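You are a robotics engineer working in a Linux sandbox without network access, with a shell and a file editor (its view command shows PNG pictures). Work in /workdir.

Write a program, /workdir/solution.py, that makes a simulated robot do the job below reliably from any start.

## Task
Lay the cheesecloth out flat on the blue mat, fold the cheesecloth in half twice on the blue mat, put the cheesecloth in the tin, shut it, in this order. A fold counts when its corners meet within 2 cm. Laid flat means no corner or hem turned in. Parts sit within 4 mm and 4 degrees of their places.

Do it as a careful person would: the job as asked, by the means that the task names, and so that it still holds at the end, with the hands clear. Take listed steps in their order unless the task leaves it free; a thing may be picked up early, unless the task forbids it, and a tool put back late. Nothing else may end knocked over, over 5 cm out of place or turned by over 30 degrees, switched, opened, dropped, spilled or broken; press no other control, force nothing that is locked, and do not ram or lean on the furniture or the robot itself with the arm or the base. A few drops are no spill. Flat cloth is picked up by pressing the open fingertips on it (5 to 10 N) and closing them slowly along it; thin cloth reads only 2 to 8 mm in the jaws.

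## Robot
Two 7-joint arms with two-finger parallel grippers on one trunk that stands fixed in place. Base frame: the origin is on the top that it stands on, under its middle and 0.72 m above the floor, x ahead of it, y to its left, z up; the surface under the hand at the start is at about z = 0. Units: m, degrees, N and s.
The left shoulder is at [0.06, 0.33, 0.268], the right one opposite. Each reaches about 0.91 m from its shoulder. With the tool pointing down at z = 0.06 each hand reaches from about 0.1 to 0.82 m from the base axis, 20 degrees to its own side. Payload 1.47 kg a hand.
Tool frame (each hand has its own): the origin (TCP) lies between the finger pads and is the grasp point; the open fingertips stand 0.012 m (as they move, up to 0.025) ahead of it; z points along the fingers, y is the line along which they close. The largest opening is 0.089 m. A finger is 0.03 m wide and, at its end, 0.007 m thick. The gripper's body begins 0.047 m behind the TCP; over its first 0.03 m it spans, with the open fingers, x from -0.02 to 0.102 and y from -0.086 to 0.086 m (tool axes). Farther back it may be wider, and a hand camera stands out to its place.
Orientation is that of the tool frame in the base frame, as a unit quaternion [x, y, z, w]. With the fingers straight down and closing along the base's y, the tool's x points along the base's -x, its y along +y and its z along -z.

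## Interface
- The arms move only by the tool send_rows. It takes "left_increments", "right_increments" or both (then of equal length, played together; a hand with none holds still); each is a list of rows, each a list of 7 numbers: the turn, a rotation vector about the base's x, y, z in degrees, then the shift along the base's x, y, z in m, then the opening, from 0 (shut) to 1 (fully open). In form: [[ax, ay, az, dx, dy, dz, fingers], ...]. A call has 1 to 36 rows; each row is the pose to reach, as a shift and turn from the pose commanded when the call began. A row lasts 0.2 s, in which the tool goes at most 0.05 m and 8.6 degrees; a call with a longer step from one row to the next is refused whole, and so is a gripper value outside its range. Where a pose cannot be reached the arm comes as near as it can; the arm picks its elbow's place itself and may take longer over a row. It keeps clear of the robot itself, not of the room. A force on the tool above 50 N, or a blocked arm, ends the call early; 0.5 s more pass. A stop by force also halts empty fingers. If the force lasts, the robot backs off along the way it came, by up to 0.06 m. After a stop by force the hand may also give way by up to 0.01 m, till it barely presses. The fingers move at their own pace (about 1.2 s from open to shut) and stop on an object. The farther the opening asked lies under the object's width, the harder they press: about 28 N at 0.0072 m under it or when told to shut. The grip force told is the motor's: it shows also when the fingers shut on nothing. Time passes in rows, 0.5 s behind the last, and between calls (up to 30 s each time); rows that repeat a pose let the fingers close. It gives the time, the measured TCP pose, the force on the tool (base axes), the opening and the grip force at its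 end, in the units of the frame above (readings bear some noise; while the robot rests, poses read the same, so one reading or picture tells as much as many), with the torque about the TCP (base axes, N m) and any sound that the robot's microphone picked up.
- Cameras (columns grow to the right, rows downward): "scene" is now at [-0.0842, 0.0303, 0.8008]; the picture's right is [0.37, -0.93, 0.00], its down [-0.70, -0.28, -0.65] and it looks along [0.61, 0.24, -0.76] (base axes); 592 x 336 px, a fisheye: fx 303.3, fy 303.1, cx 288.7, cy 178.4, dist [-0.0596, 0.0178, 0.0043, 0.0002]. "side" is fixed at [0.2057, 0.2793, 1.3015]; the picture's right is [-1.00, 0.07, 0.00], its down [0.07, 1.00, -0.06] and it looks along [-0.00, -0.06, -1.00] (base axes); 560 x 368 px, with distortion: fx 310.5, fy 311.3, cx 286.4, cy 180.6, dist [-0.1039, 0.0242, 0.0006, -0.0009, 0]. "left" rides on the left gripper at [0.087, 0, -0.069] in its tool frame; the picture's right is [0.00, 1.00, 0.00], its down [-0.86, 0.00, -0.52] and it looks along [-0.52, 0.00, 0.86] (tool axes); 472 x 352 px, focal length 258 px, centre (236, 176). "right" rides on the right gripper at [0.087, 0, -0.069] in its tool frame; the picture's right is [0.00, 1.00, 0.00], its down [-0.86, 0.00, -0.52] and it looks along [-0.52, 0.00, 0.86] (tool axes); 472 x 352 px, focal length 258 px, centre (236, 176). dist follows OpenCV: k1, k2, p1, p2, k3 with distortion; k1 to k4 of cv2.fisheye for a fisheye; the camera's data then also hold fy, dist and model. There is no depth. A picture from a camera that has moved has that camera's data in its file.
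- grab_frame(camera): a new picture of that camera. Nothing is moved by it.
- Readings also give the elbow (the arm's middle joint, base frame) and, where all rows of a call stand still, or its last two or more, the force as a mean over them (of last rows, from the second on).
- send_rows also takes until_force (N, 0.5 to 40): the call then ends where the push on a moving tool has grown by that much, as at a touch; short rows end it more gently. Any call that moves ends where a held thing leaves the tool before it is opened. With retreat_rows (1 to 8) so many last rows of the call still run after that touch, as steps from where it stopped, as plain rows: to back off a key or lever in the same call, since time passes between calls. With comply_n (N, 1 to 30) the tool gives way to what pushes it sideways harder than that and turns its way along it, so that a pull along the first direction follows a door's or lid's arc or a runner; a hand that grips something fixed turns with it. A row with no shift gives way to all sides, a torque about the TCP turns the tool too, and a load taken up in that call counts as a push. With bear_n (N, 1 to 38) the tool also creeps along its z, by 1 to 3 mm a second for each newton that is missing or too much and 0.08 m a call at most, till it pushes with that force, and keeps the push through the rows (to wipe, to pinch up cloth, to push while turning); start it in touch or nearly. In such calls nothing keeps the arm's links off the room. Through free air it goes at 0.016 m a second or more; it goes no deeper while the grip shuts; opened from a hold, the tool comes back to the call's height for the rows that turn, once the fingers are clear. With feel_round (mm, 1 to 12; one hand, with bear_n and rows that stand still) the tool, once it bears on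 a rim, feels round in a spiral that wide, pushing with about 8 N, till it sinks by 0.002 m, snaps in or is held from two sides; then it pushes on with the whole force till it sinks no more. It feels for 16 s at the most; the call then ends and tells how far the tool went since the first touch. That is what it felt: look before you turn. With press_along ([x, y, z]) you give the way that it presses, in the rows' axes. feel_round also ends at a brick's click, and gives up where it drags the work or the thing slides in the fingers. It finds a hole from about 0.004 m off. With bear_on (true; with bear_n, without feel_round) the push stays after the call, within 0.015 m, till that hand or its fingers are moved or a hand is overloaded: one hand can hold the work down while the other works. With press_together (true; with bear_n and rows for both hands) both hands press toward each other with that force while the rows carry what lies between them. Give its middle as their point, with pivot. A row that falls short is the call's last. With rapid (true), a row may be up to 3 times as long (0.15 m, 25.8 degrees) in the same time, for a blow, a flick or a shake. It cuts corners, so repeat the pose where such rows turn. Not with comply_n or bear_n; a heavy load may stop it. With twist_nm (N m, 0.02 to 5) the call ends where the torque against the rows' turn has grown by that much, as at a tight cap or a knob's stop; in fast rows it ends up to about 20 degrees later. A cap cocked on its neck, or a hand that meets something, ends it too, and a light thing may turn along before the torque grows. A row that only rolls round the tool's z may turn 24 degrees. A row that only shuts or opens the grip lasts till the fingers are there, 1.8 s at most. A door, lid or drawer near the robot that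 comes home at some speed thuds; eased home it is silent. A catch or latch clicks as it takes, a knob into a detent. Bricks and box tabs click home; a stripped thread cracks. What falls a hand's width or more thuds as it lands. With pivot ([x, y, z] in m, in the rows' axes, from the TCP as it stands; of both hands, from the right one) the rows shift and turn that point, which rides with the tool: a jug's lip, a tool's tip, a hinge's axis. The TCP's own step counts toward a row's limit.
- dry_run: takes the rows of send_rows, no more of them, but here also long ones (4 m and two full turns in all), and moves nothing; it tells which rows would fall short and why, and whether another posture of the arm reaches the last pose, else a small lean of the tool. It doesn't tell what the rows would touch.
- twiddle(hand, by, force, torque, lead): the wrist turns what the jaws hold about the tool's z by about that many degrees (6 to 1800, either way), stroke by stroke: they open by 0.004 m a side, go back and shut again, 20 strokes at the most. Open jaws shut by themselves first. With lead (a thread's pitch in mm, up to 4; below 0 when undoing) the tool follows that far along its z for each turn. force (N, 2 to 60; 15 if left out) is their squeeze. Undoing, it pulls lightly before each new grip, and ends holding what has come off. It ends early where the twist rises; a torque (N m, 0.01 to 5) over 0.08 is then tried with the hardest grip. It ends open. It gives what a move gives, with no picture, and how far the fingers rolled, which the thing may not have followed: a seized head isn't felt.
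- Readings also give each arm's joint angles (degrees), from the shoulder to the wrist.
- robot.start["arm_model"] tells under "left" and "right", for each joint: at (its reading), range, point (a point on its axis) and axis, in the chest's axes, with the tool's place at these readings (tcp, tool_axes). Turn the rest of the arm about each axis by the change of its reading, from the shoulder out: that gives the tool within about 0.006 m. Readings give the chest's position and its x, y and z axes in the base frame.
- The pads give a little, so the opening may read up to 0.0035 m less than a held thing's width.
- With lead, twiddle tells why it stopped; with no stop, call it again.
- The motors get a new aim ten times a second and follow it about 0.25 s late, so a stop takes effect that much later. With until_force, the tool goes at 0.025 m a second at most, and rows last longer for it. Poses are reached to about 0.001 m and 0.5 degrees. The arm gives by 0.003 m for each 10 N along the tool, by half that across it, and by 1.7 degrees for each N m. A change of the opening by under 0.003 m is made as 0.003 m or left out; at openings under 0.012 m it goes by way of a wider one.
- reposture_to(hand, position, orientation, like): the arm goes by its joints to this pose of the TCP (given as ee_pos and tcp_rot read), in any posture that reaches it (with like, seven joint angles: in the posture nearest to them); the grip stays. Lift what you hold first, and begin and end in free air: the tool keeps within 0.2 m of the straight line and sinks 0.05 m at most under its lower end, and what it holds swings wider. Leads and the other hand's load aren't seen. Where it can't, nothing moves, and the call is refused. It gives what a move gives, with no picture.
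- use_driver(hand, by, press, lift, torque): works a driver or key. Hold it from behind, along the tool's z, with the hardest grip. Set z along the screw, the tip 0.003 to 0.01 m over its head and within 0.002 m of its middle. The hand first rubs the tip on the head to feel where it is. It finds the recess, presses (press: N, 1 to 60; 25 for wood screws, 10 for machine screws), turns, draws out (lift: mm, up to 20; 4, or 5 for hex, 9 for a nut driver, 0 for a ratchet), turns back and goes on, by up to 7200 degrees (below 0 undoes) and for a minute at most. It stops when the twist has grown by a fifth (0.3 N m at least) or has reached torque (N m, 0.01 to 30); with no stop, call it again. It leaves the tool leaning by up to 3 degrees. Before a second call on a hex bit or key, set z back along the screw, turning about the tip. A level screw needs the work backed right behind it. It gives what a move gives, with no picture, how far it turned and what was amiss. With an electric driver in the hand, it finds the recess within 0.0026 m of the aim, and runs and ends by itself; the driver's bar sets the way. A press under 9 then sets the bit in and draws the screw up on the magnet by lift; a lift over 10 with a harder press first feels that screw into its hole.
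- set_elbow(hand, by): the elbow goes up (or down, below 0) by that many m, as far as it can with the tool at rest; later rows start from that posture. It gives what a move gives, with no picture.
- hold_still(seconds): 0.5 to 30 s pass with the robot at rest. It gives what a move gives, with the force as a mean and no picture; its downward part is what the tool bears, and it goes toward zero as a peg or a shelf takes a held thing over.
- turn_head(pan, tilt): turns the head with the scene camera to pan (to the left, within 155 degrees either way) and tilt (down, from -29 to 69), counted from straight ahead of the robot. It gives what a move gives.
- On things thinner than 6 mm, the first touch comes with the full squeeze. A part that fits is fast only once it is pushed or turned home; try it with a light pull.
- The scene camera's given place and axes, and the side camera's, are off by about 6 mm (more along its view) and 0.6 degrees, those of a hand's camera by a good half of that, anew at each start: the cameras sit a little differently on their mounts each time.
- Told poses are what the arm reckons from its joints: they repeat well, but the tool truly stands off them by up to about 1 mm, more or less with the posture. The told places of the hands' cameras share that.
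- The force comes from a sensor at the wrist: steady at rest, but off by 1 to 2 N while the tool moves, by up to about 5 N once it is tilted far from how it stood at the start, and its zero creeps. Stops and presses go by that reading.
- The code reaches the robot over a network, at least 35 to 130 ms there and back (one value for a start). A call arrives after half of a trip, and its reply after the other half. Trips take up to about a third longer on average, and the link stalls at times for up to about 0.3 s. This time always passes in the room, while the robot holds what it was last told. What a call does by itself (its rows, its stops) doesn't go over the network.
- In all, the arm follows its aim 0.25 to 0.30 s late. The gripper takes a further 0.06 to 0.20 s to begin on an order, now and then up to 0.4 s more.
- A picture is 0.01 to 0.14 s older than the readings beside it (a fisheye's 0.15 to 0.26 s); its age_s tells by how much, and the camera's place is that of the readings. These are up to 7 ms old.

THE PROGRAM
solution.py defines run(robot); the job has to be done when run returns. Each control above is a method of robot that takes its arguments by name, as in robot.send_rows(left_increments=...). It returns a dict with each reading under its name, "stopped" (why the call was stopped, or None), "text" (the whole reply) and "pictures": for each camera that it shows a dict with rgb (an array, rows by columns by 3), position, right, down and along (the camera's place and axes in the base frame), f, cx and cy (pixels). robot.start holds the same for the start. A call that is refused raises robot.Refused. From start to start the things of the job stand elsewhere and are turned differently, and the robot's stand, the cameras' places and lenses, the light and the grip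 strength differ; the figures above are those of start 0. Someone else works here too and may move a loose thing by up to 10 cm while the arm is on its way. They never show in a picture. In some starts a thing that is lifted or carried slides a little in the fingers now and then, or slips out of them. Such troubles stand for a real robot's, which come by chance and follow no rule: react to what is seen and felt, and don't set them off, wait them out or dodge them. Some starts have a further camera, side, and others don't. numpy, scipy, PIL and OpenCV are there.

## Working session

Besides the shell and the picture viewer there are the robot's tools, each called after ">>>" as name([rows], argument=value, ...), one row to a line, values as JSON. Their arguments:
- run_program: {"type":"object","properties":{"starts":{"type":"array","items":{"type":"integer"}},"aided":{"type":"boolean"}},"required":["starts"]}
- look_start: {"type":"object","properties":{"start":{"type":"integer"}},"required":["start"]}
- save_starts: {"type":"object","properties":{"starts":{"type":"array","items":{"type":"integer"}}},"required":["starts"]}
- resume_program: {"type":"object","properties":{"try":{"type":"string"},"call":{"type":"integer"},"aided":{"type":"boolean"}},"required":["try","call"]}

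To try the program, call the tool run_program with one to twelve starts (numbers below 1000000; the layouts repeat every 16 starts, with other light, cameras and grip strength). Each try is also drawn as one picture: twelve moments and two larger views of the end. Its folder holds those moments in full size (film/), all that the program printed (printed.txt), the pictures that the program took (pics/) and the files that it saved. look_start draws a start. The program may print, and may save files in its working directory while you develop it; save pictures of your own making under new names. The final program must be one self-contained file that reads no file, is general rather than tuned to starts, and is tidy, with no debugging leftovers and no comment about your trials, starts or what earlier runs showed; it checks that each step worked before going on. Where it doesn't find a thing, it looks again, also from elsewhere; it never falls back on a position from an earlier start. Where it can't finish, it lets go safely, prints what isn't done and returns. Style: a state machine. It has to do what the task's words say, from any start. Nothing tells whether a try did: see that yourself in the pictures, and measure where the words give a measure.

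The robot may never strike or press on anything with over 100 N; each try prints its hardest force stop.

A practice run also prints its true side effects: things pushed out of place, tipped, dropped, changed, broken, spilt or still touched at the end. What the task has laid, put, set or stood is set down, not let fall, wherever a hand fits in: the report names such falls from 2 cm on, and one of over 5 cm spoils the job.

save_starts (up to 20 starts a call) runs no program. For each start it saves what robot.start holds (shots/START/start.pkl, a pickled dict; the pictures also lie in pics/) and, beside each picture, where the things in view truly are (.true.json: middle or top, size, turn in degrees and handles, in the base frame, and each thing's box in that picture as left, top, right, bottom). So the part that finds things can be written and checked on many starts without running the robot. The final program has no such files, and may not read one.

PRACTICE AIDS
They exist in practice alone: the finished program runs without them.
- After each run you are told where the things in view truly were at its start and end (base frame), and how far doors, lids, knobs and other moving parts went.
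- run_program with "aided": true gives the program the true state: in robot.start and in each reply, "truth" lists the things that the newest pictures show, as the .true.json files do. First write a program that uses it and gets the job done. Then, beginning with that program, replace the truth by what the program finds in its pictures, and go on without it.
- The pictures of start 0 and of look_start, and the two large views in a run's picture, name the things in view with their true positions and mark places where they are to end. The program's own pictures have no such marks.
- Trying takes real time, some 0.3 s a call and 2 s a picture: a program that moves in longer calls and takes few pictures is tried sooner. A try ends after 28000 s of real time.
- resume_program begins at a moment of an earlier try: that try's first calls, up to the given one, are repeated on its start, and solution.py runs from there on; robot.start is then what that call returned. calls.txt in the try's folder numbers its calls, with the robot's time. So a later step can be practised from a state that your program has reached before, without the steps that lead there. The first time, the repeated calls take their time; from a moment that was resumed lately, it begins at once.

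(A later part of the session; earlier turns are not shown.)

```bash
cd /workdir; cat src/c_see.py
```

```text
# ---------------------------------------------------------------- seeing

CLOTH_BLUE, METAL_BLUE = 0.2, 0.36          # how much bluer than the wood they are


def project(camera, points):
    """Where points of the base frame fall in the picture of a hand's camera."""
    offset = np.asarray(points, float) - camera['position']
    depth = np.maximum(offset @ camera['along'], 1e-6)
    return np.stack([camera['cx'] - 0.5 + camera['f'] * (offset @ camera['right']) / depth,
                     camera['cy'] - 0.5 + camera['f'] * (offset @ camera['down']) / depth], -1)


def on_level(camera, pixels, level):
    """Where the rays through pixels meet a level."""
    rays = np.c_[(pixels + 0.5 - [camera['cx'], camera['cy']]) / camera['f'], np.ones(len(pixels))] \
        @ np.array([camera['right'], camera['down'], camera['along']])
    eye = np.asarray(camera['position'])
    return eye[:2] + rays[:, :2] * ((level - eye[2]) / rays[:, 2])[:, None]


def remounted(camera, error):
    """The camera's data, corrected by a shift and a turn in its own axes."""
    axes = np.array([camera['right'], camera['down'], camera['along']]).T
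    right, down, along = (axes @ Rotation.from_rotvec(error[3:]).as_matrix()).T
    return {**camera, 'position': camera['position'] + axes @ error[:3], 'right': right, 'down': down, 'along': along}


def blueness(rgb):
    """A measure of hue that shade does not change: least on wood, more on cloth and metal, most on the mat."""
    logs = np.log(cv2.GaussianBlur(rgb.astype(np.float32), (0, 0), 0.7) + 4)
    return logs[..., 2] - 0.5 * (logs[..., 0] + logs[..., 1])


def disc(radius):
    return cv2.getStructuringElement(cv2.MORPH_ELLIPSE, (2 * radius + 1, 2 * radius + 1))


def opened(mask, radius):
    return cv2.morphologyEx(mask.astype(np.uint8), cv2.MORPH_OPEN, disc(radius)) > 0


def grown(mask, radius):
    return cv2.dilate(mask.astype(np.uint8), disc(radius)) > 0


def largest(mask):
    labels, count = ndimage.label(mask)
    return labels == 1 + np.bincount(labels.ravel())[1:].argmax() if count else mask


def unhidden(camera):
    """The pixels that show neither the hand's own fingers nor the feet of the arms and the head."""
    value = camera['rgb'].max(2)
    free = np.zeros(value.shape, np.uint8)
    free[2:-2, 2:-2] = 1
    dark = value < 0.42 * np.percentile(value, 75)
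    dark[:205] = False
    labels, _ = ndimage.label(opened(dark, 2))
    free[grown(np.isin(labels, np.setdiff1d(labels[-12:], [0])), 4)] = 0
    ring = np.array([unit(a) for a in range(0, 360, 20)])
    posts = [(SHOULDER[h], radius, top) for h in HANDS for radius, top in ((0.066, 0.012), (0.05, 0.2))]
    for middle, radius, top in posts + [(np.array([-0.01, 0.0]), 0.075, 0.12)]:
        points = np.array([[*(middle + radius * d), z] for d in ring for z in (0, top)])
        points = points[(points - camera['position']) @ camera['along'] > 0.02]
        if len(points) > 2:
            cv2.fillConvexPoly(free, cv2.convexHull(project(camera, points).round().astype(np.int32)), 0)
    return free


class TopView:
    """A picture redrawn as from straight above on one level, in cells of 1 mm: rows run along x, columns along y.
    Its blueness is counted from that of the wood."""
    CELL = 0.001

    def __init__(self, camera, wood, level, low, high, edge_x=np.inf):
        self.origin = np.array(low, float)
        self.x, self.y = np.meshgrid(*(np.arange(a, b, self.CELL) for a, b in zip(low, high)), indexing='ij')
        self.pixels = project(camera, np.stack([self.x, self.y, np.full_like(self.x, level)], -1)).astype(np.float32)
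        eye = camera['position']
        on_table = eye[0] + (self.x - eye[0]) * eye[2] / (eye[2] - level) < edge_x
        self.seen = (self.warp(unhidden(camera).astype(np.float32)) > 0.99) & on_table
        blue = blueness(camera['rgb']) - wood
        glaring_cloth = (camera['rgb'][..., 0] > 244) & (blue < min(METAL_BLUE, -wood) - 0.03)
        self.blue = self.warp(np.where(glaring_cloth, np.minimum(blue, CLOTH_BLUE), blue))
        self.light = self.warp(np.log(cv2.GaussianBlur(camera['rgb'].astype(np.float32).mean(2), (0, 0), 0.8) + 4))

    def offsets(self, place, yaw):
        """How far each cell lies from a place, along a heading and to the left of it."""
        return [(self.x - place[0]) * way[0] + (self.y - place[1]) * way[1] for way in (unit(yaw), unit(yaw + 90))]

    def warp(self, image):
        return cv2.remap(image, self.pixels[..., 0], self.pixels[..., 1], cv2.INTER_LINEAR)

    def place(self, cells):
        return self.origin + np.asarray(cells, float)[..., ::-1] * self.CELL

    def cell(self, places):
        return ((np.asarray(places) - self.origin) / self.CELL)[..., ::-1]

    def sample(self, image, places):
        cells = self.cell(places)
        return ndimage.map_coordinates(image.astype(np.float32), [cells[..., 1], cells[..., 0]], order=1)

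    def outline(self, mask):
        """The edge of a mask as points 1 mm apart, anticlockwise."""
        contours = cv2.findContours(mask.astype(np.uint8), cv2.RETR_EXTERNAL, cv2.CHAIN_APPROX_NONE)[0]
        points = ndimage.gaussian_filter1d(self.place(max(contours, key=len)[:, 0]), 1.2, axis=0, mode='wrap')
        if cross(points, np.roll(points, -1, 0)).sum() < 0:
            points = points[::-1]
        points = np.vstack([points, points[:1]])
        along = np.r_[0, np.cumsum(np.linalg.norm(np.diff(points, axis=0), axis=1))]
        steps = np.arange(0, along[-1], self.CELL)
        return np.stack([np.interp(steps, along, points[:, k]) for k in (0, 1)], 1)


@dataclass
class Box:
    """A rectangle seen from above; its length runs along its yaw."""
    middle: np.ndarray
    yaw: float
    length: float
    width: float
    top: float = 0.0

    def corner_toward(self, way):
        axes = unit(self.yaw) * self.length / 2, unit(self.yaw + 90) * self.width / 2
        return self.middle + sum(axis * np.sign(axis @ way) for axis in axes)


def blobs(view, mask):
    """The smallest box round each part of a mask."""
    for contour in cv2.findContours(mask.astype(np.uint8), cv2.RETR_EXTERNAL, cv2.CHAIN_APPROX_SIMPLE)[0]:
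        a, b, c, _ = view.place(cv2.boxPoints(cv2.minAreaRect(contour)))
        short, long = sorted((b - a, c - b), key=length)
        yield Box((a + c) / 2, heading(long), length(long), length(short))


def fit_line(points):
    middle = points.mean(0)
    way = np.linalg.svd(points - middle, full_matrices=False)[2][0]
    return middle, way if way @ (points[-1] - points[0]) > 0 else -way


def meet(a, b):
    return a[0] + a[1] * cross(b[0] - a[0], b[1]) / cross(a[1], b[1])


@dataclass
class Corner:
    """A corner of the cloth's outline. Its hems run from the tip; the second lies anticlockwise of the first."""
    tip: np.ndarray
    hems: tuple
    runs: tuple = (0.0, 0.0)        # how far each hem stays straight
    score: float = 0.0              # near 1 for a true corner that lies flat, less for the end of a fold

    @property
    def angle(self):
        return math.degrees(math.atan2(cross(*self.hems), self.hems[0] @ self.hems[1]))

    @property
    def out(self):
        return -direction(self.hems[0] + self.hems[1])


def straight_run(points):
    """How many of the points lie on a line from the first on."""
    count = 10
    while count < len(points):
        middle, way = fit_line(points[:count + 2])
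        if np.abs(cross(points[:count + 2] - middle, way)).max() > 0.0012 + 0.00002 * count:
            break
        count += 2 + count // 20
    return count


class Cloth:
    """The cloth in one view: its outline and the corners of that."""

    def __init__(self, view, mask):
        self.view, self.mask, self.edge = view, mask, view.outline(mask)
        self.area = mask.sum() * view.CELL ** 2
        self.middle = np.array([view.x[mask].mean(), view.y[mask].mean()])
        self.in_sight = view.sample(ndimage.distance_transform_edt(view.seen) * view.CELL, self.edge) > 0.005
        self.corners = sorted(self.find_corners(), key=lambda corner: -corner.score)

    @classmethod
    def find(cls, view, bluest=0.45):
        """The largest patch of the cloth's hue; bluest is where it ends against a bluer ground."""
        core = largest(opened((view.blue > 0.13) & (view.blue < 0.255) & view.seen, 4))
        if core.sum() < 2500:
            return None
        labels, _ = ndimage.label(opened((view.blue > 0.10) & (view.blue < bluest) & view.seen, 2) & grown(core, 12))
        return cls(view, ndimage.binary_fill_holes(labels == np.bincount(labels[core]).argmax()))

    def box(self):
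        return max(blobs(self.view, self.mask), key=lambda box: box.length)

    def crease(self, from_x=0.0):
        """The length of the longest dark line well inside the outline: the edge of a layer that lies awry."""
        light = self.view.light
        dip = cv2.medianBlur(((light - 3) * 80).clip(0, 255).astype(np.uint8), 21) / 80 + 3 - light
        inner = (ndimage.distance_transform_edt(self.mask & self.view.seen) * self.view.CELL > 0.024) & (self.view.x > from_x)
        return max((line.length for line in blobs(self.view, grown((dip > 0.07) & inner, 1))), default=0.0)

    def bluntest(self):
        """The corner of the box that the outline stays farthest from: the outline's nearest point, and the step from that to the corner."""
        box = self.box()
        corners = [box.corner_toward(unit(box.yaw + turn)) for turn in range(45, 360, 90)]
        nearest = [self.edge[np.linalg.norm(self.edge - corner, axis=1).argmin()] for corner in corners]
        return max(((point, corner - point) for point, corner in zip(nearest, corners)), key=lambda pair: length(pair[1]))

    def rim(self, place, out):
        """Where the outline ends, going out along the line through a place."""
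        ahead = self.edge[np.abs(cross(self.edge - place, out)) < 0.015]
        if not len(ahead):
            raise Setback('the cloth is not where it was')
        return place + out * ((ahead - place) @ out).max()

    def by_corner(self, place, end, side, inset):
        """On the end of the cloth that is at a place, the point that far in from one side."""
        return self.rim(self.rim(place - 0.03 * end, side) - inset * side, end)

    def neck(self, out, width):
        """Going in from the cloth's tip in a direction, the middle of the line on which it has grown that wide."""
        along, across = self.edge @ out, cross(out, self.edge)
        for depth in along.max() - np.arange(0.02, 0.062, 0.001):
            if np.ptp(across[along > depth - 0.001]) > width:
                break
        return out * depth + unit(heading(out) + 90) * (across[along > depth].min() + across[along > depth].max()) / 2

    def tip_toward(self, way):
        return self.edge[np.argmax(self.edge @ way)]

    def find_corners(self):
        edge, count = self.edge, len(self.edge)
        before, after = edge - np.roll(edge, 9, 0), np.roll(edge, -9, 0) - edge
        bend = np.degrees(np.arctan2(cross(before, after), (before * after).sum(1)))
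        for i in np.flatnonzero((bend > 38) & (bend == ndimage.maximum_filter1d(bend, 19, mode='wrap')) & self.in_sight):
            sides = [edge[(i + sign * np.arange(4, min(420, count // 2))) % count] for sign in (1, -1)]
            runs = [straight_run(side) for side in sides]
            lines = [fit_line(side[:min(run, 36)]) for side, run in zip(sides, runs)]
            corner = Corner(edge[i], (lines[0][1], lines[1][1]), tuple((run + 4) * 0.001 for run in runs))
            if 25 < corner.angle < 140:
                corner.tip = meet(*lines)
                blunt = np.linalg.norm(edge - corner.tip, axis=1).min()
                corner.score = min(1, min(corner.runs) / 0.035) \
                    * math.exp(-((corner.angle - 90) / 18) ** 2 - (max(0, blunt - 0.0025) / 0.002) ** 2)
                yield corner

    def corner_toward(self, way, reach=0.025):
        """The best corner at the cloth's far end in a direction; where there is none, one made up at that end."""
        end = self.tip_toward(way)
        there = [c for c in self.corners if (end - c.tip) @ way < reach and c.score > 0.08]
        return there[0] if there else Corner(end, (unit(heading(way) + 135), unit(heading(way) - 135)))


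def mat_rim(camera):
    """The pixels, to a fraction, at which the mat borders on the table, and the blueness of that wood."""
    blue, free = blueness(camera['rgb']), unhidden(camera) > 0
    core = largest(opened((blue > 0.28) & free, 2))
    around = grown(core, 10) & ~grown(core, 6) & free
    if core.sum() < 4000 or not around.any():
        return np.zeros((0, 2)), 0.0
    wood = float(np.median(blue[around & (blue < np.percentile(blue[around], 15) + 0.09)]))
    mat = ndimage.binary_fill_holes((blue > (wood + np.median(blue[core])) / 2) & grown(core, 3))
    bare = (np.abs(blue - wood) < 0.1) & free
    rim = mat & grown(~mat, 1) & ~grown(opened(~(bare | grown(mat, 4)), 1) | ~free, 6)
    contrast = cv2.GaussianBlur(camera['rgb'][..., 2].astype(np.float32) - camera['rgb'][..., 0], (0, 0), 1.0)
    sides = [cv2.blur(contrast * m, (17, 17))[rim] / cv2.blur(m.astype(np.float32), (17, 17))[rim].clip(1e-3)
             for m in (~grown(~mat, 3), bare & ~grown(mat, 3))]
    slope = np.stack(np.gradient(contrast)[::-1], -1)[rim]
    steps = ((sides[0] + sides[1]) / 2 - contrast[rim]) / (slope ** 2).sum(1).clip(1.0)
    return np.argwhere(rim)[:, ::-1] + slope * steps[:, None], wood


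def fit_mat(sightings, low, high):
    """From the mat's rim as one camera saw it from several sides: the mat's extent and the error of that camera's mount."""
    def misses(x):
        found = [x[4:] / MOUNT_PLAY]
        for camera, pixels in sightings:
            true = remounted(camera, x[4:])
            gaps = []
            for side in range(4):
                facing = (true['position'][side % 2] - x[side]) * (1 if side > 1 else -1) > 0
                gaps.append(on_level(true, pixels[::3], 0.0 if facing else MAT_TOP)[:, side % 2] - x[side])
            found.append(np.take_along_axis(np.array(gaps), np.abs(gaps).argmin(0)[None], 0)[0] / 0.002)
        return np.concatenate(found)

    x = optimize.least_squares(misses, np.r_[low, high, np.zeros(6)], loss='cauchy', f_scale=2, x_scale=0.003).x
    return x[:2], x[2:4], x[4:]


def fit_metal(view, guess):
    """Fits a square to the outline of a metal thing against the wood or the mat; None unless most of its sides show."""
    square = guess
    for reach in (0.02, 0.007):
        offsets, points, sides = np.arange(reach, -reach, -0.0005), [], []
        for side in range(4):
            out, along = unit(square.yaw + 90 * side), unit(square.yaw + 90 * side + 90)
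            for share in np.linspace(-0.42, 0.42, 25):
                line = square.middle + along * square.length * share + out * (square.length / 2 + offsets[:, None])
                blue, seen = view.sample(view.blue, line), view.sample(view.seen, line) > 0.99
                metal, ground = (blue > 0.15) & (blue < 0.75), (blue < 0.08) | (blue > 0.9)
                steps = np.flatnonzero(ground[:-12] & ~metal[6:-6] & metal[7:-5] & metal[12:]) + 6
                steps = [i for i in steps if seen[i - 6:i + 6].all()]
                if steps:
                    points.append(line[min(steps, key=lambda i: abs(offsets[i]))])
                    sides.append(side)
        if (np.bincount(sides, minlength=4) >= 6).sum() < 3:
            return None
        points, sides = np.array(points), np.array(sides)

        def misses(x):
            angles = np.radians(x[2] + 90 * sides)
            return ((points - x[:2]) * np.c_[np.cos(angles), np.sin(angles)]).sum(1) - x[3] / 2

        fit = optimize.least_squares(misses, [*square.middle, square.yaw, square.length], loss='cauchy', f_scale=0.001,
                                     x_scale=[1, 1, 500, 1])
        square = Box(fit.x[:2], fit.x[2], fit.x[3], fit.x[3])
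    return square if (np.abs(fit.fun) < 0.002).sum() > 40 else None


class Scene:
    """Finds the things of the job with the hands' cameras."""

    def __init__(self, body):
        self.body = body
        self.mount = {hand: np.zeros(6) for hand in HANDS}
        self.wood = {}
        self.mat_low = self.mat_high = self.edge_x = None

    def camera(self, hand):
        return remounted(self.body.picture(hand), self.mount[hand])

    def look(self, hand, point, height, yaws=None):
        self.body.go(hand, self.body.view_pose(hand, np.asarray(point, float), height, yaws))
        return self.camera(hand)

    def find_mat(self):
        for point in ((0.32, 0.15), (0.35, 0.28), (0.35, -0.05), (0.22, 0.12)):
            camera = self.look('right', point, 0.45, [-180, -135])
            rim, wood = mat_rim(camera)
            if len(rim) > 100:
                low, high = np.percentile(on_level(camera, rim, MAT_TOP), [1, 99], axis=0)
                if (high - low).min() > CLOTH_SIDE:
                    self.mat_low, self.mat_high = low, high
                    return camera, rim, wood
        raise Setback('the mat is not in sight')

    def calibrate(self, hand, first=None):
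        """Looks at the mat from several sides, which tells how the camera truly sits on its hand."""
        self.mount[hand] = np.zeros(6)
        if first is None:
            camera = self.look(hand, (self.mat_low + self.mat_high) / 2 + [0.06, 0], 0.42, [-180])
            first = camera, *mat_rim(camera)
        sightings, self.wood[hand] = [first[:2]], first[2]
        corner = np.array([self.mat_high[0], self.mat_low[1]])
        for offset, yaw in (((-0.04, 0.03), -100), ((-0.02, 0.11), -180), ((-0.04, 0.03), -260)):
            camera = self.look(hand, corner + offset, 0.21, [yaw])
            sightings.append((camera, mat_rim(camera)[0]))
        if min(len(rim) for _, rim in sightings) < 60:
            raise Setback('the rim of the mat is not in sight')
        low, high, error = fit_mat(sightings, self.mat_low, self.mat_high)
        if np.abs(error / MOUNT_PLAY).max() > 5:
            raise Setback('the pictures of the mat do not agree')
        self.mount[hand], self.mat_low, self.mat_high = error, low, high

    def find_table_edge(self, camera):
        view = TopView(camera, self.wood['right'], 0.0, [self.mat_high[0] + 0.008, self.mat_low[1]], self.mat_high + [0.1, 0])
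        wooden = ((np.abs(view.blue) < 0.1) & view.seen).sum(1) > 0.5 * view.seen.sum(1)
        first = np.argmax(wooden)
        self.edge_x = view.x[first + np.argmin(np.r_[wooden[first:-1], False]), 0]

    def view(self, hand, camera, level, low, high):
        return TopView(camera, self.wood[hand], level, low, high, self.edge_x - 0.002)

    def cloth(self, hand, camera, level=MAT_TOP + 0.001):
        """The cloth, if it shows on the mat or to the right of it."""
        return Cloth.find(self.view(hand, camera, level, (0.0, self.mat_low[1] - 0.42), (self.edge_x, self.mat_high[1] + 0.03)))

    def cloth_in_tin(self, camera, tin):
        view = self.view('left', camera, 0.012, tin.middle - 0.16, tin.middle + 0.16)
        view.seen &= np.abs(view.offsets(tin.middle, tin.yaw)).max(0) < TIN_SIDE / 2 - 0.014
        return Cloth.find(view, 0.26)

    def cloth_beyond(self, camera, place, out):
        """Whether cloth lies on the mat from a place outward."""
        view = self.view('left', camera, MAT_TOP + 0.001, place - 0.07, place + 0.07)
        along, across = view.offsets(place, heading(out))
        cloth = opened((view.blue > 0.1) & (view.blue < 0.3) & view.seen, 3)
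        return (cloth & (along > 0) & (along < 0.06) & (np.abs(across) < 0.03)).sum() > 300

    def shelf_view(self, camera, level):
        """The table to the left of the mat."""
        return self.view('left', camera, level, (-0.25, self.mat_high[1] - 0.2), (self.edge_x, self.mat_high[1] + 0.55))

    def search(self, name, points, spot):
        """Looks over the points in turn till spot finds a thing, then measures it from straight above."""
        for point in points:
            for _ in range(3):
                try:
                    camera = self.look('left', point, 0.38, [-90, -135, -180, -45, -225])
                except Setback:
                    break
                rough, exact = spot(camera)
                if rough is None:
                    break
                if exact is not None and length(exact.middle - point) < 0.04:
                    return exact
                point = (exact or rough).middle
        raise Setback(f'the {name} is not in sight')

    def spot_tin(self, camera):
        view = self.shelf_view(camera, TIN_RIM)
        metal = ndimage.binary_fill_holes((view.blue > 0.15) & view.seen)
        bars = [bar.middle for bar in self.bars(view)]
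        boxes = [box for box in blobs(view, opened(metal & ~grown(view.blue > 0.55, 3), 6))
                 if 0.1 < box.width and box.length < 0.26 and all(length(bar - box.middle) > 0.1 for bar in bars)]
        if not boxes:
            return None, None
        rough = max(boxes, key=lambda box: box.width)
        return rough, self.measure_tin(view, rough)

    @staticmethod
    def measure_tin(view, rough):
        tin = fit_metal(view, Box(rough.middle, wrap(rough.yaw, 90), TIN_SIDE, TIN_SIDE))
        return tin if tin and abs(tin.length - TIN_SIDE) < 0.007 else None

    def follow_tin(self, camera, last):
        """The tin in a picture that shows it in part, sought from its last place outward."""
        view, steps = self.shelf_view(camera, TIN_RIM), np.arange(-4, 5) * 0.025
        for shift in sorted((np.array([x, y]) for x in steps for y in steps), key=length):
            tin = self.measure_tin(view, replace(last, middle=last.middle + shift))
            if tin:
                return tin
        return None

    @staticmethod
    def bars(view):
        """Blue patches as small as the lid's handle."""
        return [box for box in blobs(view, opened((view.blue > 0.6) & view.seen, 2))
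                if 0.06 < box.length < 0.11 and 0.008 < box.width < 0.04]

    def spot_lid(self, camera):
        """The lid, with its yaw along its handle; its height follows from how large it looks."""
        bars = self.bars(self.shelf_view(camera, LID_TOP + 0.012))
        if not bars:
            return None, None
        for level in (LID_TOP, LID_SHUT):
            bar = (self.bars(self.shelf_view(camera, level + 0.012)) or bars)[0]
            lid = fit_metal(self.shelf_view(camera, level), Box(bar.middle, bar.yaw, LID_SIDE, LID_SIDE))
            if lid:
                eye, scale = camera['position'], (LID_SIDE + 0.001) / lid.length
                top = eye[2] + (level - eye[2]) * scale
                if abs(top - level) < 0.02:
                    return bar, Box(eye[:2] + (lid.middle - eye[:2]) * scale, lid.yaw, LID_SIDE, LID_SIDE, top)
        return bars[0], None

    def beside_mat(self, *offsets):
        return [np.array([self.mat_high[0], self.mat_high[1]]) + offset for offset in offsets]

    def find_tin(self, last=None):
        points = self.beside_mat((-0.12, 0.15), (-0.15, 0.3), (-0.3, 0.22))
        return self.search('tin', ([last.middle] if last else []) + points, self.spot_tin)

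    def find_lid(self, last=None):
        points = self.beside_mat((-0.42, 0.22), (-0.3, 0.32), (-0.12, 0.15), (-0.1, 0.32), (-0.15, -0.05))
        return self.search('lid', ([last.middle] if last else []) + points, self.spot_lid)
```

```bash
cd /workdir; sed -n 1,520p src/d_job.py
```

```text
# ---------------------------------------------------------------- handling cloth

PINCH = 0.45            # the opening from which flat cloth is pinched up
PINCH_AT = 0.032        # the middle of a pinch at a corner, along the hem that the jaws close along ...
PINCH_IN = 0.012        # ... and in from that hem
DIAGONAL_SPAN = 0.338   # the least distance of hands that hold opposite corners taut
HEM_SPAN = 0.207        # that of hands at the two ends of a hem
STRIP_TAKE = 0.055      # how much of the strip's end the jaws take in
SIDES = {'left': 1, 'right': -1}


@dataclass
class Spot:
    """Where to pinch: the place, the way in which the jaws close, the yaw that suits best,
    the heading in which the cloth leaves the hand, and whether that is surely at a corner."""
    place: np.ndarray
    way: np.ndarray
    suits: float
    leaves: float
    cornered: bool = False

    @classmethod
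    def at_corner(cls, corner, hem, along=PINCH_AT):
        """A pinch that closes along the corner's first (0) or second (1) hem."""
        way = corner.hems[hem]
        return cls(corner.tip + way * along + corner.hems[1 - hem] * PINCH_IN, way,
                   heading(way) + (90 if hem else -90), heading(-corner.out), corner.score > 0.5)


@dataclass
class Grasp:
    """What is known of a way to take several layers at once."""
    thickest: float         # the most that the jaws read when it is right
    rise: float             # how high it is lifted for a look under it ...
    bare: float             # ... and how far in from the jaws' place the mat is then bare
    opening: float          # the opening that lets it go again


SCOOP, GATHER = Grasp(0.011, 0.068, 0.015, 0.72), Grasp(0.011, 0.055, 0.028, 0.8)


class Fingers:
    """Takes hold of cloth, carries it and lets it go."""

    def __init__(self, body, scene):
        self.body, self.scene = body, scene
        self.twist = {}         # for a hand that holds cloth: its yaw less the heading in which the cloth leaves it ...
        self.cornered = {}      # ... and whether it surely holds a corner

    def check_hold(self, hands):
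        for hand in hands:
            if not self.body.holds(hand):
                raise Setback(f'the {hand} hand holds no cloth')

    @staticmethod
    def jaw_yaw(hand, place, way, suits):
        yaws = [wrist_yaw(hand, place, heading(way) + turn) for turn in (90, -90)]
        return min((y for y in yaws if abs(y - azimuth(hand, place) + 180) < 165), key=lambda y: abs(wrap(y - suits)))

    @staticmethod
    def on_edge(pose):
        """Where the tool leans across its jaws, it is the lower edges of the fingertips that are to stand on their place."""
        across = pose.lean @ unit(pose.yaw)
        return pose.moved(0.014 * np.sign(round(across)) * np.r_[unit(pose.yaw), math.sin(math.radians(across))])

    def pinch_pose(self, hand, spot):
        yaw = self.jaw_yaw(hand, spot.place, spot.way, spot.suits)
        return self.on_edge(self.body.eased(hand, [*spot.place, MAT_TOP + 0.004], yaw, unit(yaw), spare=0.4))

    def rub(self, ways, start, end, force, tilt=lambda opening: 0):
        """Bears on the cloth with the fingertips and changes their opening slowly. For each hand, ways points to the finger
        that stays in place, if one does; tilt gives, for an opening, how many degrees the tool is to lean that way."""
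        for _ in range(5):
            openings = np.linspace(start, end, max(4, round(abs(end - start) * 18)) + 1)
            openings = [start, start, *(o for o in openings if not 0 < o < 0.14), end]
            rows = {}
            for hand, way in ways.items():
                here = self.body.pose(hand)
                rows[hand] = [Pose.tips_at(here.tips + np.r_[way * (start - o) * JAW / 2, 0], here.yaw,
                                           here.lean + way * (tilt(o) - tilt(start))) for o in openings]
            stopped = self.body.play(rows, dict.fromkeys(ways, np.array(openings)), bear_n=force)['stopped']
            start = min(1.0, max(map(self.body.gap, ways)) / JAW)
            if not (stopped and 'left the tool' in stopped and abs(start - end) > 0.14):    # a finger has only slid off a hem
                return

    def pinch(self, spots):
        """Pinches up one layer at each hand's spot; tells whether all hands hold."""
        body = self.body
        poses = {hand: self.pinch_pose(hand, spot) for hand, spot in spots.items()}
        for hand, spot in spots.items():
            self.twist[hand], self.cornered[hand] = poses[hand].yaw - spot.leaves, spot.cornered
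        body.hover(poses, PINCH)
        body.move(poses, speed=0.12)
        self.rub(dict.fromkeys(poses, np.zeros(2)), PINCH, 0.0, 7)
        body.move({hand: pose.moved(0.025 * UP) for hand, pose in poses.items()})
        return all(map(body.holds, poses))

    def last_look(self, place, out):
        """The cloth from close by, if its edge still lies where it was seen before."""
        cloth = self.scene.cloth('left', self.scene.camera('left'))
        if cloth is None or length(cloth.rim(place, out) - place) > 0.012:
            raise Setback('the cloth is not where it was')
        return cloth

    def scoop(self, spots, leans):
        """Takes two layers by their edge: one fingertip pins them, the other slides along the mat and pushes the edge up to it.
        The spots lie on that edge. Gives the hands' poses."""
        body, wide = self.body, (STRIP_TAKE + 0.006) / JAW

        def tilt(opening):
            """What keeps one fingertip on the mat while the other stands on the layers."""
            return math.degrees(math.atan2(0.0022, max(opening * JAW, 0.008) + 0.005))

        def astride(hand, edge):
            spot = spots[hand]
            yaw, lean = self.jaw_yaw(hand, edge, spot.way, spot.suits), tilt(wide) * spot.way + leans.get(hand, 0)
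            return self.on_edge(Pose.tips_at([*(edge + spot.way * (STRIP_TAKE - wide * JAW / 2)), MAT_TOP + 0.007], yaw, lean))

        body.hover({hand: astride(hand, spot.place) for hand, spot in spots.items()}, wide)
        place, out = spots['left'].place, -spots['left'].way
        shift = self.last_look(place, out).rim(place, out) - place
        poses = {hand: astride(hand, spot.place + shift) for hand, spot in spots.items()}
        body.move({hand: [pose.moved(0.03 * UP), pose] for hand, pose in poses.items()}, speed=0.1)
        self.rub({hand: spot.way for hand, spot in spots.items()}, wide, 0.0, 14, tilt)
        return {hand: body.pose(hand) for hand in spots}

    def gather(self, box, out, tip):
        """Takes all layers by their corner: the fingertips stand on the mat on either side of it and push its hems together."""
        body, corner = self.body, box.corner_toward(out)
        yaw = wrist_yaw('left', corner, heading(out) + 180)
        body.hover({'left': Pose.tips_at([*(corner - 0.025 * out), MAT_TOP + 0.008], yaw)}, 1.0)
        pose = Pose.tips_at([*(self.last_look(tip, out).neck(out, JAW - 0.007) + 0.019 * out), MAT_TOP + 0.001], yaw)
        body.move({'left': [pose.moved(0.04 * UP), pose]}, speed=0.1)
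        self.rub({'left': np.zeros(2)}, 1.0, 0.0, 10)
        return {'left': body.pose('left')}

    def check_layers(self, taken, way, grasp, toward=(0, 0)):
        """Lifts what was taken a little. Where a layer stays behind on the mat, or the edge is rolled up in the jaws, it lays it back."""
        def lifted(inward, up):
            return {hand: pose.moved(np.r_[inward * way, up]) for hand, pose in taken.items()}

        body, under = self.body, taken['left'].tips[:2] + grasp.bare * way
        rolled = body.gap('left') > 2 * grasp.thickest
        if not rolled:
            body.move({hand: [lifted(0.005, 0.02)[hand], lifted(0.04, grasp.rise)[hand]] for hand in taken}, speed=0.1)
            rolled = body.gap('left') > grasp.thickest
            if not rolled and all(map(body.holds, taken)) and not self.scene.cloth_beyond(self.scene.camera('left'), under, -way):
                return
            body.move(lifted(0.0, 0.02), speed=0.06)
        body.move(lifted(0.0, 0.006), speed=0.06)
        self.release(taken, grasp.opening, toward)
        raise Setback('the edge has rolled up' if rolled else 'a layer was missed')

    def smooth(self, tip, out):
        """Flattens the packet's loose corners: one fingertip pins them behind their tip, the other strokes outward over that."""
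        body = self.body
        pin = tip - 0.046 * out
        pose = body.eased('left', [*pin, 0.013], wrist_yaw('left', pin, heading(out) + 90), lean=3 * out, spare=0.4)
        body.hover({'left': pose}, 0.0)
        body.set_grips({'left': 0.0})
        body.move({'left': pose}, speed=0.06)
        self.rub({'left': -out}, 0.0, 0.46, 10, lambda opening: np.interp(opening, [0.36, 0.46], [0, 7]))
        body.play({'left': [body.pose('left')] * 20}, bear_n=10)
        body.withdraw(['left'])

    def knead(self, hand, pin, out, openings):
        """Pins the cloth with one fingertip; the other rubs out from there, back, and out again, to these openings."""
        body, yaw = self.body, self.jaw_yaw(hand, pin, out, self.body.pose(hand).yaw)
        pose = self.on_edge(body.eased(hand, [*pin, MAT_TOP + 0.0045], yaw, unit(yaw), spare=0.3))
        body.hover({hand: pose}, 0.0, 0.04)
        body.set_grips({hand: 0.0})
        body.move({hand: pose}, speed=0.08)
        for start, end in zip([0.0, *openings], openings):
            self.rub({hand: -out}, start, end, 7)
        body.withdraw([hand])

    def yaw_for(self, hand, leaves, *places):
        """The yaw at which the cloth leaves a hand with that heading, as far as the wrist allows at all the places."""
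        bearings = [azimuth(hand, place) for place in places]
        low, high = max(bearings) - 335, min(bearings) - 25
        return float(np.clip((low + high) / 2 + wrap(leaves + self.twist[hand] - (low + high) / 2), low, high))

    def abreast(self, x, y, z, span, yaws, way=None):
        """Poses for both hands, side by side."""
        return {h: self.body.eased(h, [x, y + sign * span / 2, z], yaws[h], way) for h, sign in SIDES.items()}

    def carry(self, *stages, **options):
        self.body.move({hand: [stage[hand] for stage in stages] for hand in stages[0]}, may_lean=True, **options)
        self.check_hold(stages[0])

    def stretch(self, most):
        """Draws the hands apart till the cloth between them is taut; gives their distance."""
        body = self.body
        here = {hand: body.pose(hand) for hand in HANDS}
        way = direction(here['left'].tips - here['right'].tips)
        body.move({h: here[h].moved(sign * way * most / 2) for h, sign in SIDES.items()}, speed=0.025, may_lean=True, until_force=2.5)
        self.check_hold(HANDS)
        return length(body.pose('left').tips - body.pose('right').tips)

    def release(self, hands, opening=0.55, toward=(0, 0)):
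        """Opens the jaws clear of the table. With toward, only the finger on that side moves."""
        body, rows = self.body, {}
        shares = np.array([0.25, 0.5, 0.75, 1, 1, 1])
        for hand in hands:
            here = body.pose(hand)
            shift = np.r_[toward, abs(here.rot.apply([0, 1, 0])[2])] * opening * JAW / 2
            rows[hand] = [here.moved(shift * share) for share in shares]
        body.play(rows, dict.fromkeys(hands, shares * opening))

    def let_go(self, hands):
        self.release(hands)
        self.body.withdraw(hands)


# ---------------------------------------------------------------- the job

HEAP, LAID, FOLDED_ONCE, FOLDED_TWICE, STOWED, SHUT = range(6)
STEPS = ('lay the cloth out flat', 'fold it once', 'fold it again', 'put it in the tin', 'shut the tin')


class Job:
    """The state machine: each state does one step and returns the next state."""
    MOST_SETBACKS = 24

    def __init__(self, robot):
        self.body = Body(robot)
        self.scene = Scene(self.body)
        self.fingers = Fingers(self.body, self.scene)
        self.stage = HEAP                   # how far the job has come, unless the next look shows otherwise
        self.surveyed = False
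        self.cloth_at = self.cloth = self.tin = self.lid = self.lid_place = None
        self.lid_hold = None                # while the lid is held: the fingertips' height over it and the tool's lean
        self.holder = None                  # the hand from which the cloth hangs while it is drawn out
        self.loose_end = None               # where the corners of a cloth that is still folded are known to lie
        self.handovers = self.misses = self.mends = 0

    def run(self):
        state, setbacks = self.survey, 0
        while state:
            try:
                state = state()
            except Setback as setback:
                print(f'{state.__name__}: {setback}')
                setbacks += 1
                state = self.recover if setbacks < self.MOST_SETBACKS else self.give_up

    # ---- looking

    def survey(self):
        """Finds the mat and the table's edge, and calibrates both cameras on the mat."""
        body, scene = self.body, self.scene
        body.park('left')
        first = scene.find_mat()
        body.elbow_limit = scene.mat_high[0] - 0.58
        scene.calibrate('right', first)
        scene.find_table_edge(remounted(first[0], scene.mount['right']))
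        body.park('right')
        scene.calibrate('left')
        self.cloth_at = np.array([scene.edge_x - 0.2, scene.mat_low[1] - 0.17])
        self.surveyed = True
        return self.assess

    def see_cloth(self, hand, point, height, yaws=None):
        cloth = self.scene.cloth(hand, self.scene.look(hand, point, height, yaws))
        if cloth is None:
            raise Setback('the cloth is not in sight')
        return cloth

    def find_cloth(self):
        """The whole cloth as seen from above, looking first where it was left."""
        scene, seen = self.scene, None
        height = {HEAP: 0.36, LAID: 0.42, FOLDED_ONCE: 0.34, FOLDED_TWICE: 0.28}[self.stage]
        for point in (self.cloth_at, (scene.mat_low + scene.mat_high) / 2, (scene.edge_x - 0.2, -0.15)):
            for more in (0.0, 0.03):
                hand = 'left' if point[1] > (0.26 if self.stage < FOLDED_ONCE else 0.05) else 'right'
                self.body.park(OTHER[hand])
                with suppress(Setback):
                    seen = scene.cloth(hand, scene.look(hand, point, height + more, [-180, -135, -225] if self.stage == HEAP else [-180])) or seen
                if seen is None or seen.in_sight.all():
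                    break
                point = seen.middle
            if seen:
                return seen
        return None

    def on_mat(self, cloth):
        return ((cloth.edge > self.scene.mat_low - 0.02) & (cloth.edge < self.scene.mat_high + 0.025)).all()

    def square_tips(self):
        """The cloth's near left, near right, far right and far left corners."""
        yaw = wrap(self.cloth.box().yaw, 90)
        return np.array([self.cloth.tip_toward(unit(yaw + turn)) for turn in (135, -135, -45, 45)])

    def assess(self):
        """Checks the last step by the cloth's shape; a cloth that is not as it should be is laid out anew."""
        cloth = self.cloth = self.find_cloth()
        if cloth is None:
            return self.fetch_back
        self.cloth_at, box = cloth.middle, cloth.box()
        place, step = cloth.bluntest()
        sharp = any(corner.score > 0.5 and length(corner.tip - place) < 0.02 for corner in cloth.corners)
        if self.on_mat(cloth) and cloth.area > 0.9 * box.length * box.width and cloth.crease() < (0.08 if self.stage == FOLDED_TWICE else 0.05):
            if cloth.area > 0.96 * CLOTH_SIDE ** 2 and abs(wrap(box.yaw, 90)) < 20 and length(step) < (0.03 if sharp else 0.017):
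                self.stage = LAID
                return self.fold_once
            if self.stage == FOLDED_ONCE and -0.008 < box.length - CLOTH_SIDE < 0.014 and -0.003 < box.width - CLOTH_SIDE / 2 < 0.014:
                return self.fold_twice
            if self.stage == FOLDED_TWICE and box.length < CLOTH_SIDE / 2 + 0.026 and box.width > CLOTH_SIDE / 2 - 0.012 \
                    and cloth.crease(box.middle[0]) < 0.035:
                return self.stow
        if self.stage == LAID and self.mends < 4 and self.on_mat(cloth) and cloth.area > 0.9 * CLOTH_SIDE ** 2 \
                and length(step) < 0.033 and (length(step) < 0.015 or length(place - SHOULDER['left']) > 0.17):
            return self.mend
        if self.stage != HEAP:
            self.stage = HEAP
            raise Setback('the cloth does not lie as it should')
        return self.take_heap

    # ---- laying out

    @staticmethod
    def corner_spot(hand, corner):
        """The right hand takes a corner at its tip. The left one takes it some way along a hem,
        so that the cloth will fold a little off its diagonal."""
        if hand == 'right':
            return Spot.at_corner(corner, 1)
        return replace(Spot.at_corner(corner, 1, float(np.clip(corner.runs[1] - 0.03, PINCH_AT, 0.06))), suits=-160)

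    def take_heap(self):
        """Takes hold of the heap, by a corner if one shows. After a miss it tries the next best spot."""
        cloth = self.cloth
        corners = sorted(cloth.corners, key=lambda c: -c.score * min(sum(c.runs), 0.2) * length(c.tip - cloth.middle))
        corners = [corner for corner in corners if corner.score > 0.05]
        if self.loose_end is not None:
            corners.insert(0, cloth.corner_toward(direction(self.loose_end - cloth.middle)))
        spots = [{hand: self.corner_spot(hand, corner) for hand in HANDS} for corner in corners]
        spots += [dict.fromkeys(HANDS, Spot((cloth.middle + 3 * cloth.tip_toward(unit(way))) / 4, unit(way), -180, way + 180))
                  for way in (0, -90, 90, 180)]
        options = [[(hand, spot[hand]) for hand in ('right', 'left') if self.within_reach(hand, spot[hand])] for spot in spots]
        options = [hands[0] for hands in options if hands]
        if not options:
            return self.fetch_back
        hand, spot = options[self.misses % len(options)]
        self.misses += 1
        self.body.park(OTHER[hand])
        if not self.fingers.pinch({hand: spot}):
            raise Setback('the heap was missed')
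        self.holder, self.loose_end, self.handovers, self.misses = hand, None, 0, 0
        return self.draw_out

    def within_reach(self, hand, spot):
        place = spot.place
        if not (0.15 < place[0] < self.scene.edge_x - 0.012 and place[1] < self.scene.mat_high[1] - 0.02
                and 0.22 < length(place - SHOULDER[hand]) < 0.74 and length(place - SHOULDER[OTHER[hand]]) > 0.2):
            return False
        try:
            return self.body.easy(hand, self.fingers.pinch_pose(hand, spot).moved(0.05 * UP), 0.2)
        except Setback:
            return False

    def draw_out(self):
        """Lets the cloth hang from one hand and draws it out on the table; its farthest corner trails behind."""
        body, fingers, hand = self.body, self.fingers, self.holder
        x, side = float(np.clip(self.scene.edge_x - 0.15, 0.32, 0.38)), SIDES[hand]
        end = self.scene.mat_low[1] + (0.32 if hand == 'left' else -0.28)
        start = end - 0.48 * side
        here, yaw = body.pose(hand), fingers.yaw_for(hand, -90 * side, (x, start), (x, end))
        top = body.eased(hand, [x, start, 0.36], yaw)
        between = here.tips * 0.6 + top.tips * 0.4
        rising = body.eased(hand, [*between[:2], min(between[2] + 0.08, 0.35)], (here.yaw + yaw) / 2)
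        fingers.carry({hand: rising}, {hand: top}, wait=2)
        fingers.carry(*({hand: body.eased(hand, [x, y, z], yaw)} for y, z in ((start + 0.33 * side, 0.05), (end, 0.025))), speed=0.18)
        return self.take_trailing_corner

    def take_second(self, hand, point, yaws, choose):
        """Looks, and pinches the spot that choose picks. Where the fingers come up empty, as at the mat's rim,
        the other hand draws the cloth a little farther."""
        for _ in range(3):
            spot = choose(self.see_cloth(hand, point, 0.3, yaws))
            self.fingers.check_hold([OTHER[hand]])
            if length(spot.place - self.body.pose(OTHER[hand]).tips[:2]) < 0.17:
                self.cloth_at, self.loose_end = spot.place, spot.place
                raise Setback('the cloth has not opened out')
            if self.fingers.pinch({hand: spot}):
                return
            self.body.withdraw([hand])
            holding = self.body.pose(OTHER[hand])
            self.fingers.carry({OTHER[hand]: holding.moved([0, 0.045 * SIDES[OTHER[hand]], 0])})
        raise Setback('the corner was missed')

    def take_trailing_corner(self):
        """Takes that corner too. Unless the hands then hold the ends of a diagonal, the one with the poorer hold lets go."""
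        body, fingers, first = self.body, self.fingers, self.holder
        second, held = OTHER[first], body.pose(first).tips[:2]

        def trailing(cloth):
            farthest = cloth.edge[np.argmax(np.linalg.norm(cloth.edge - held, axis=1))]
            return self.corner_spot(second, cloth.corner_toward(direction(farthest - held)))

        self.take_second(second, held - [0, 0.3 * SIDES[first]], [-180, -180 + 45 * SIDES[second]], trailing)
        span = float(np.clip(length(body.pose(second).tips[:2] - held), 0.2, 0.3))
        fingers.carry(fingers.abreast(0.38, self.aside(), 0.26, span, self.facing_yaws()))
        span = fingers.stretch(0.42 - span)
        right_suits = abs(wrap(fingers.twist['right'] - 135)) < 30
        if right_suits and span > DIAGONAL_SPAN:
            return self.halve
        self.handovers += 1
        if self.handovers > 6:
            raise Setback('no two opposite corners were found')
        keep_right = right_suits and fingers.cornered['right'] and span > CLOTH_SIDE - 0.01 and self.handovers % 3
        self.holder = 'right' if keep_right else second
        fingers.let_go([OTHER[self.holder]])
        body.park(OTHER[self.holder])
        return self.draw_out

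    def aside(self):
        """The y at which the triangle is laid, its side corner clear of the mat's rim."""
        return min(0.0, self.scene.mat_low[1] - 0.03)

    def facing_yaws(self):
        return {h: self.fingers.yaw_for(h, -90 * side, *((x, self.aside() + 0.18 * side) for x in (0.18, self.scene.edge_x)))
                for h, side in SIDES.items()}

    def halve(self):
        """Lays the cloth down as a triangle, one side corner standing out toward the robot."""
        body, fingers, edge_x = self.body, self.fingers, self.scene.edge_x
        start, end, y, yaws = max(0.175, edge_x - 0.31), edge_x - 0.025, self.aside(), self.facing_yaws()
        span = length(body.pose('left').tips - body.pose('right').tips) - 0.015
        fingers.carry(fingers.abreast(start, y, 0.26, span, yaws), wait=2)
        fingers.carry(fingers.abreast(start + 0.16, y, 0.07, span, yaws), fingers.abreast(end, y, 0.012, span, yaws), speed=0.15)
        fingers.let_go(['left'])
        return self.take_side_corner

    def take_side_corner(self):
        held = self.body.pose('right').tips[:2]
        self.take_second('left', held + [-0.15, 0.17], [-180, -135, -225], lambda cloth: Spot.at_corner(cloth.corner_toward(unit(180)), 0))
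        return self.lay

    def lay(self):
        """With two neighbouring corners held: lets the cloth hang, then draws it over the table's edge onto the mat."""
        body, fingers, scene, ahead = self.body, self.fingers, self.scene, unit(0)
        foot, drop, beyond = SHOULDER['left'], CLOTH_SIDE - 0.02, scene.edge_x + 0.04
        end, y = max(scene.mat_high[0] - 0.022 - drop, foot[0] + 0.08), scene.mat_low[1] + 0.175
        beside_foot = math.sqrt(max(0, 0.104 ** 2 - (end - foot[0]) ** 2))
        if abs(y + HEM_SPAN / 2 - foot[1]) < beside_foot:
            y = foot[1] + beside_foot - HEM_SPAN / 2
        yaws = {h: fingers.yaw_for(h, -45 * sign, (0.25, y + 0.11 * sign), (beyond, y + 0.11 * sign)) for h, sign in SIDES.items()}
        here = {hand: body.pose(hand) for hand in HANDS}
        span = min(length(here['left'].tips - here['right'].tips), CLOTH_SIDE - 0.11)
        hang = fingers.abreast(scene.edge_x - 0.08, y - 0.05, 0.29, span, yaws, ahead)
        fingers.carry({h: body.eased(h, (2 * here[h].tips + hang[h].tips) / 3 + 0.06 * UP, (2 * here[h].yaw + yaws[h]) / 3)
                       for h in HANDS}, hang)
        span = fingers.stretch(0.10) - 0.006
        if abs(span - HEM_SPAN) > 0.025:
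            raise Setback('the hands do not hold the ends of one hem')

        def at(x, z):
            return fingers.abreast(x, y, z, span, yaws, ahead)

        fingers.carry(at(beyond, drop + 0.035), at(beyond, drop - 0.035), wait=2)
        fingers.carry(at(scene.edge_x - 0.07, 0.11), at(end + 0.08, 0.045), at(end + 0.02, 0.028), speed=0.12)
        fingers.carry({h: pose.moved(0.014 * math.sin(math.radians(length(pose.lean))) * UP)
                       for h, pose in at(end, MAT_TOP + 0.006).items()}, speed=0.05)
        self.stage, self.cloth_at, self.mends = LAID, np.array([end + drop / 2, y]), 0
        fingers.rub({h: unit(-90 * sign) for h, sign in SIDES.items()}, 0.0, PINCH, 3 + length(body.pose('left').lean) / 20)
        body.withdraw(HANDS)
        return self.assess

    def mend(self):
        """Kneads the place where the laid cloth falls short of a square; that rolls out a corner or a hem that is turned in."""
        cloth, box, (place, lack) = self.cloth, self.cloth.box(), self.cloth.bluntest()
        axes, self.mends = (unit(box.yaw), unit(box.yaw + 90)), self.mends + 1
        out = direction(sum(axis * np.sign(axis @ lack) for axis in axes if abs(axis @ lack) > 0.45 * length(lack)))
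        if length(lack) < 0.015:
            out = axes[1] * np.sign(axes[1] @ unit(-45)) * (1 if self.mends < 4 else -1)
            place = cloth.rim(box.middle, out)
        edge = cloth.rim(place + unit(heading(out) + 90) * np.clip(0.15 * cross(out, cloth.middle - place), -0.016, 0.016), out)
        hand = 'right' if place[1] < box.middle[1] else 'left'
        self.body.park(OTHER[hand])
        self.fingers.knead(hand, edge - 0.075 * out, out, [0.75, 0.15, 0.95])
        return self.assess

    # ---- folding

    def fold_once(self):
        """Lifts the cloth by its middle line, so that both halves hang together, and lays them down one on the other."""
        fingers, scene, ahead = self.fingers, self.scene, unit(0)
        tips = self.square_tips()
        middles = {h: tips[far] + direction(tips[near] - tips[far]) * 0.1485 for h, near, far in (('left', 0, 3), ('right', 1, 2))}
        across = direction(middles['left'] - middles['right'])
        along = unit(heading(across) - 90)
        self.body.park('right')
        if not fingers.pinch({h: Spot(self.cloth.rim(middles[h], sign * across) - sign * across * PINCH_IN, along, -90, heading(along))
                              for h, sign in SIDES.items()}):
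            raise Setback('a hem was missed')
        self.stage, y = FOLDED_ONCE, scene.mat_low[1] + 0.175
        x, middle_x = min(scene.mat_high[0] + 0.045, 0.5), max(tips[:, 0].mean(), 0.3)
        yaws = {h: fingers.yaw_for(h, 0, (middle_x, y + 0.14 * sign), (x, y + 0.14 * sign)) for h, sign in SIDES.items()}
        fingers.carry(fingers.abreast(middle_x, y, 0.16, CLOTH_SIDE - 0.05, yaws, ahead), speed=0.12)
        span = fingers.stretch(0.06) - 0.008
        fingers.carry(fingers.abreast(x, y, 0.155, span, yaws, ahead), wait=2)
        fingers.carry(*(fingers.abreast(x - back, y, z, span, yaws, ahead) for back, z in ((0.06, 0.105), (0.16, 0.04), (0.2, 0.015))),
                      speed=0.1)
        fingers.let_go(HANDS)
        self.cloth_at = np.array([x - 0.145, y])
        return self.assess

    def fold_twice(self):
        """Turns the strip's right end over onto its left end, the left hand at its far corner and the right hand at its near one.
        The hands lean apart, which keeps the arms clear of each other."""
        body, fingers, scene, box = self.body, self.fingers, self.scene, self.cloth.box()
        along = unit(90 + wrap(box.yaw - 90, 180))
        ahead = unit(heading(along) - 90)
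        right_end, left_end = self.cloth.rim(box.middle, -along), self.cloth.rim(box.middle, along)
        far, near = self.cloth.by_corner(right_end, -along, ahead, 0.017), self.cloth.by_corner(right_end, -along, -ahead, 0.012)
        target = self.cloth.by_corner(left_end, along, ahead, 0.019)
        curled = np.clip(CLOTH_SIDE - (target - far) @ along, 0, 0.016)
        flap = (STRIP_TAKE + 0.001 + curled) * along
```

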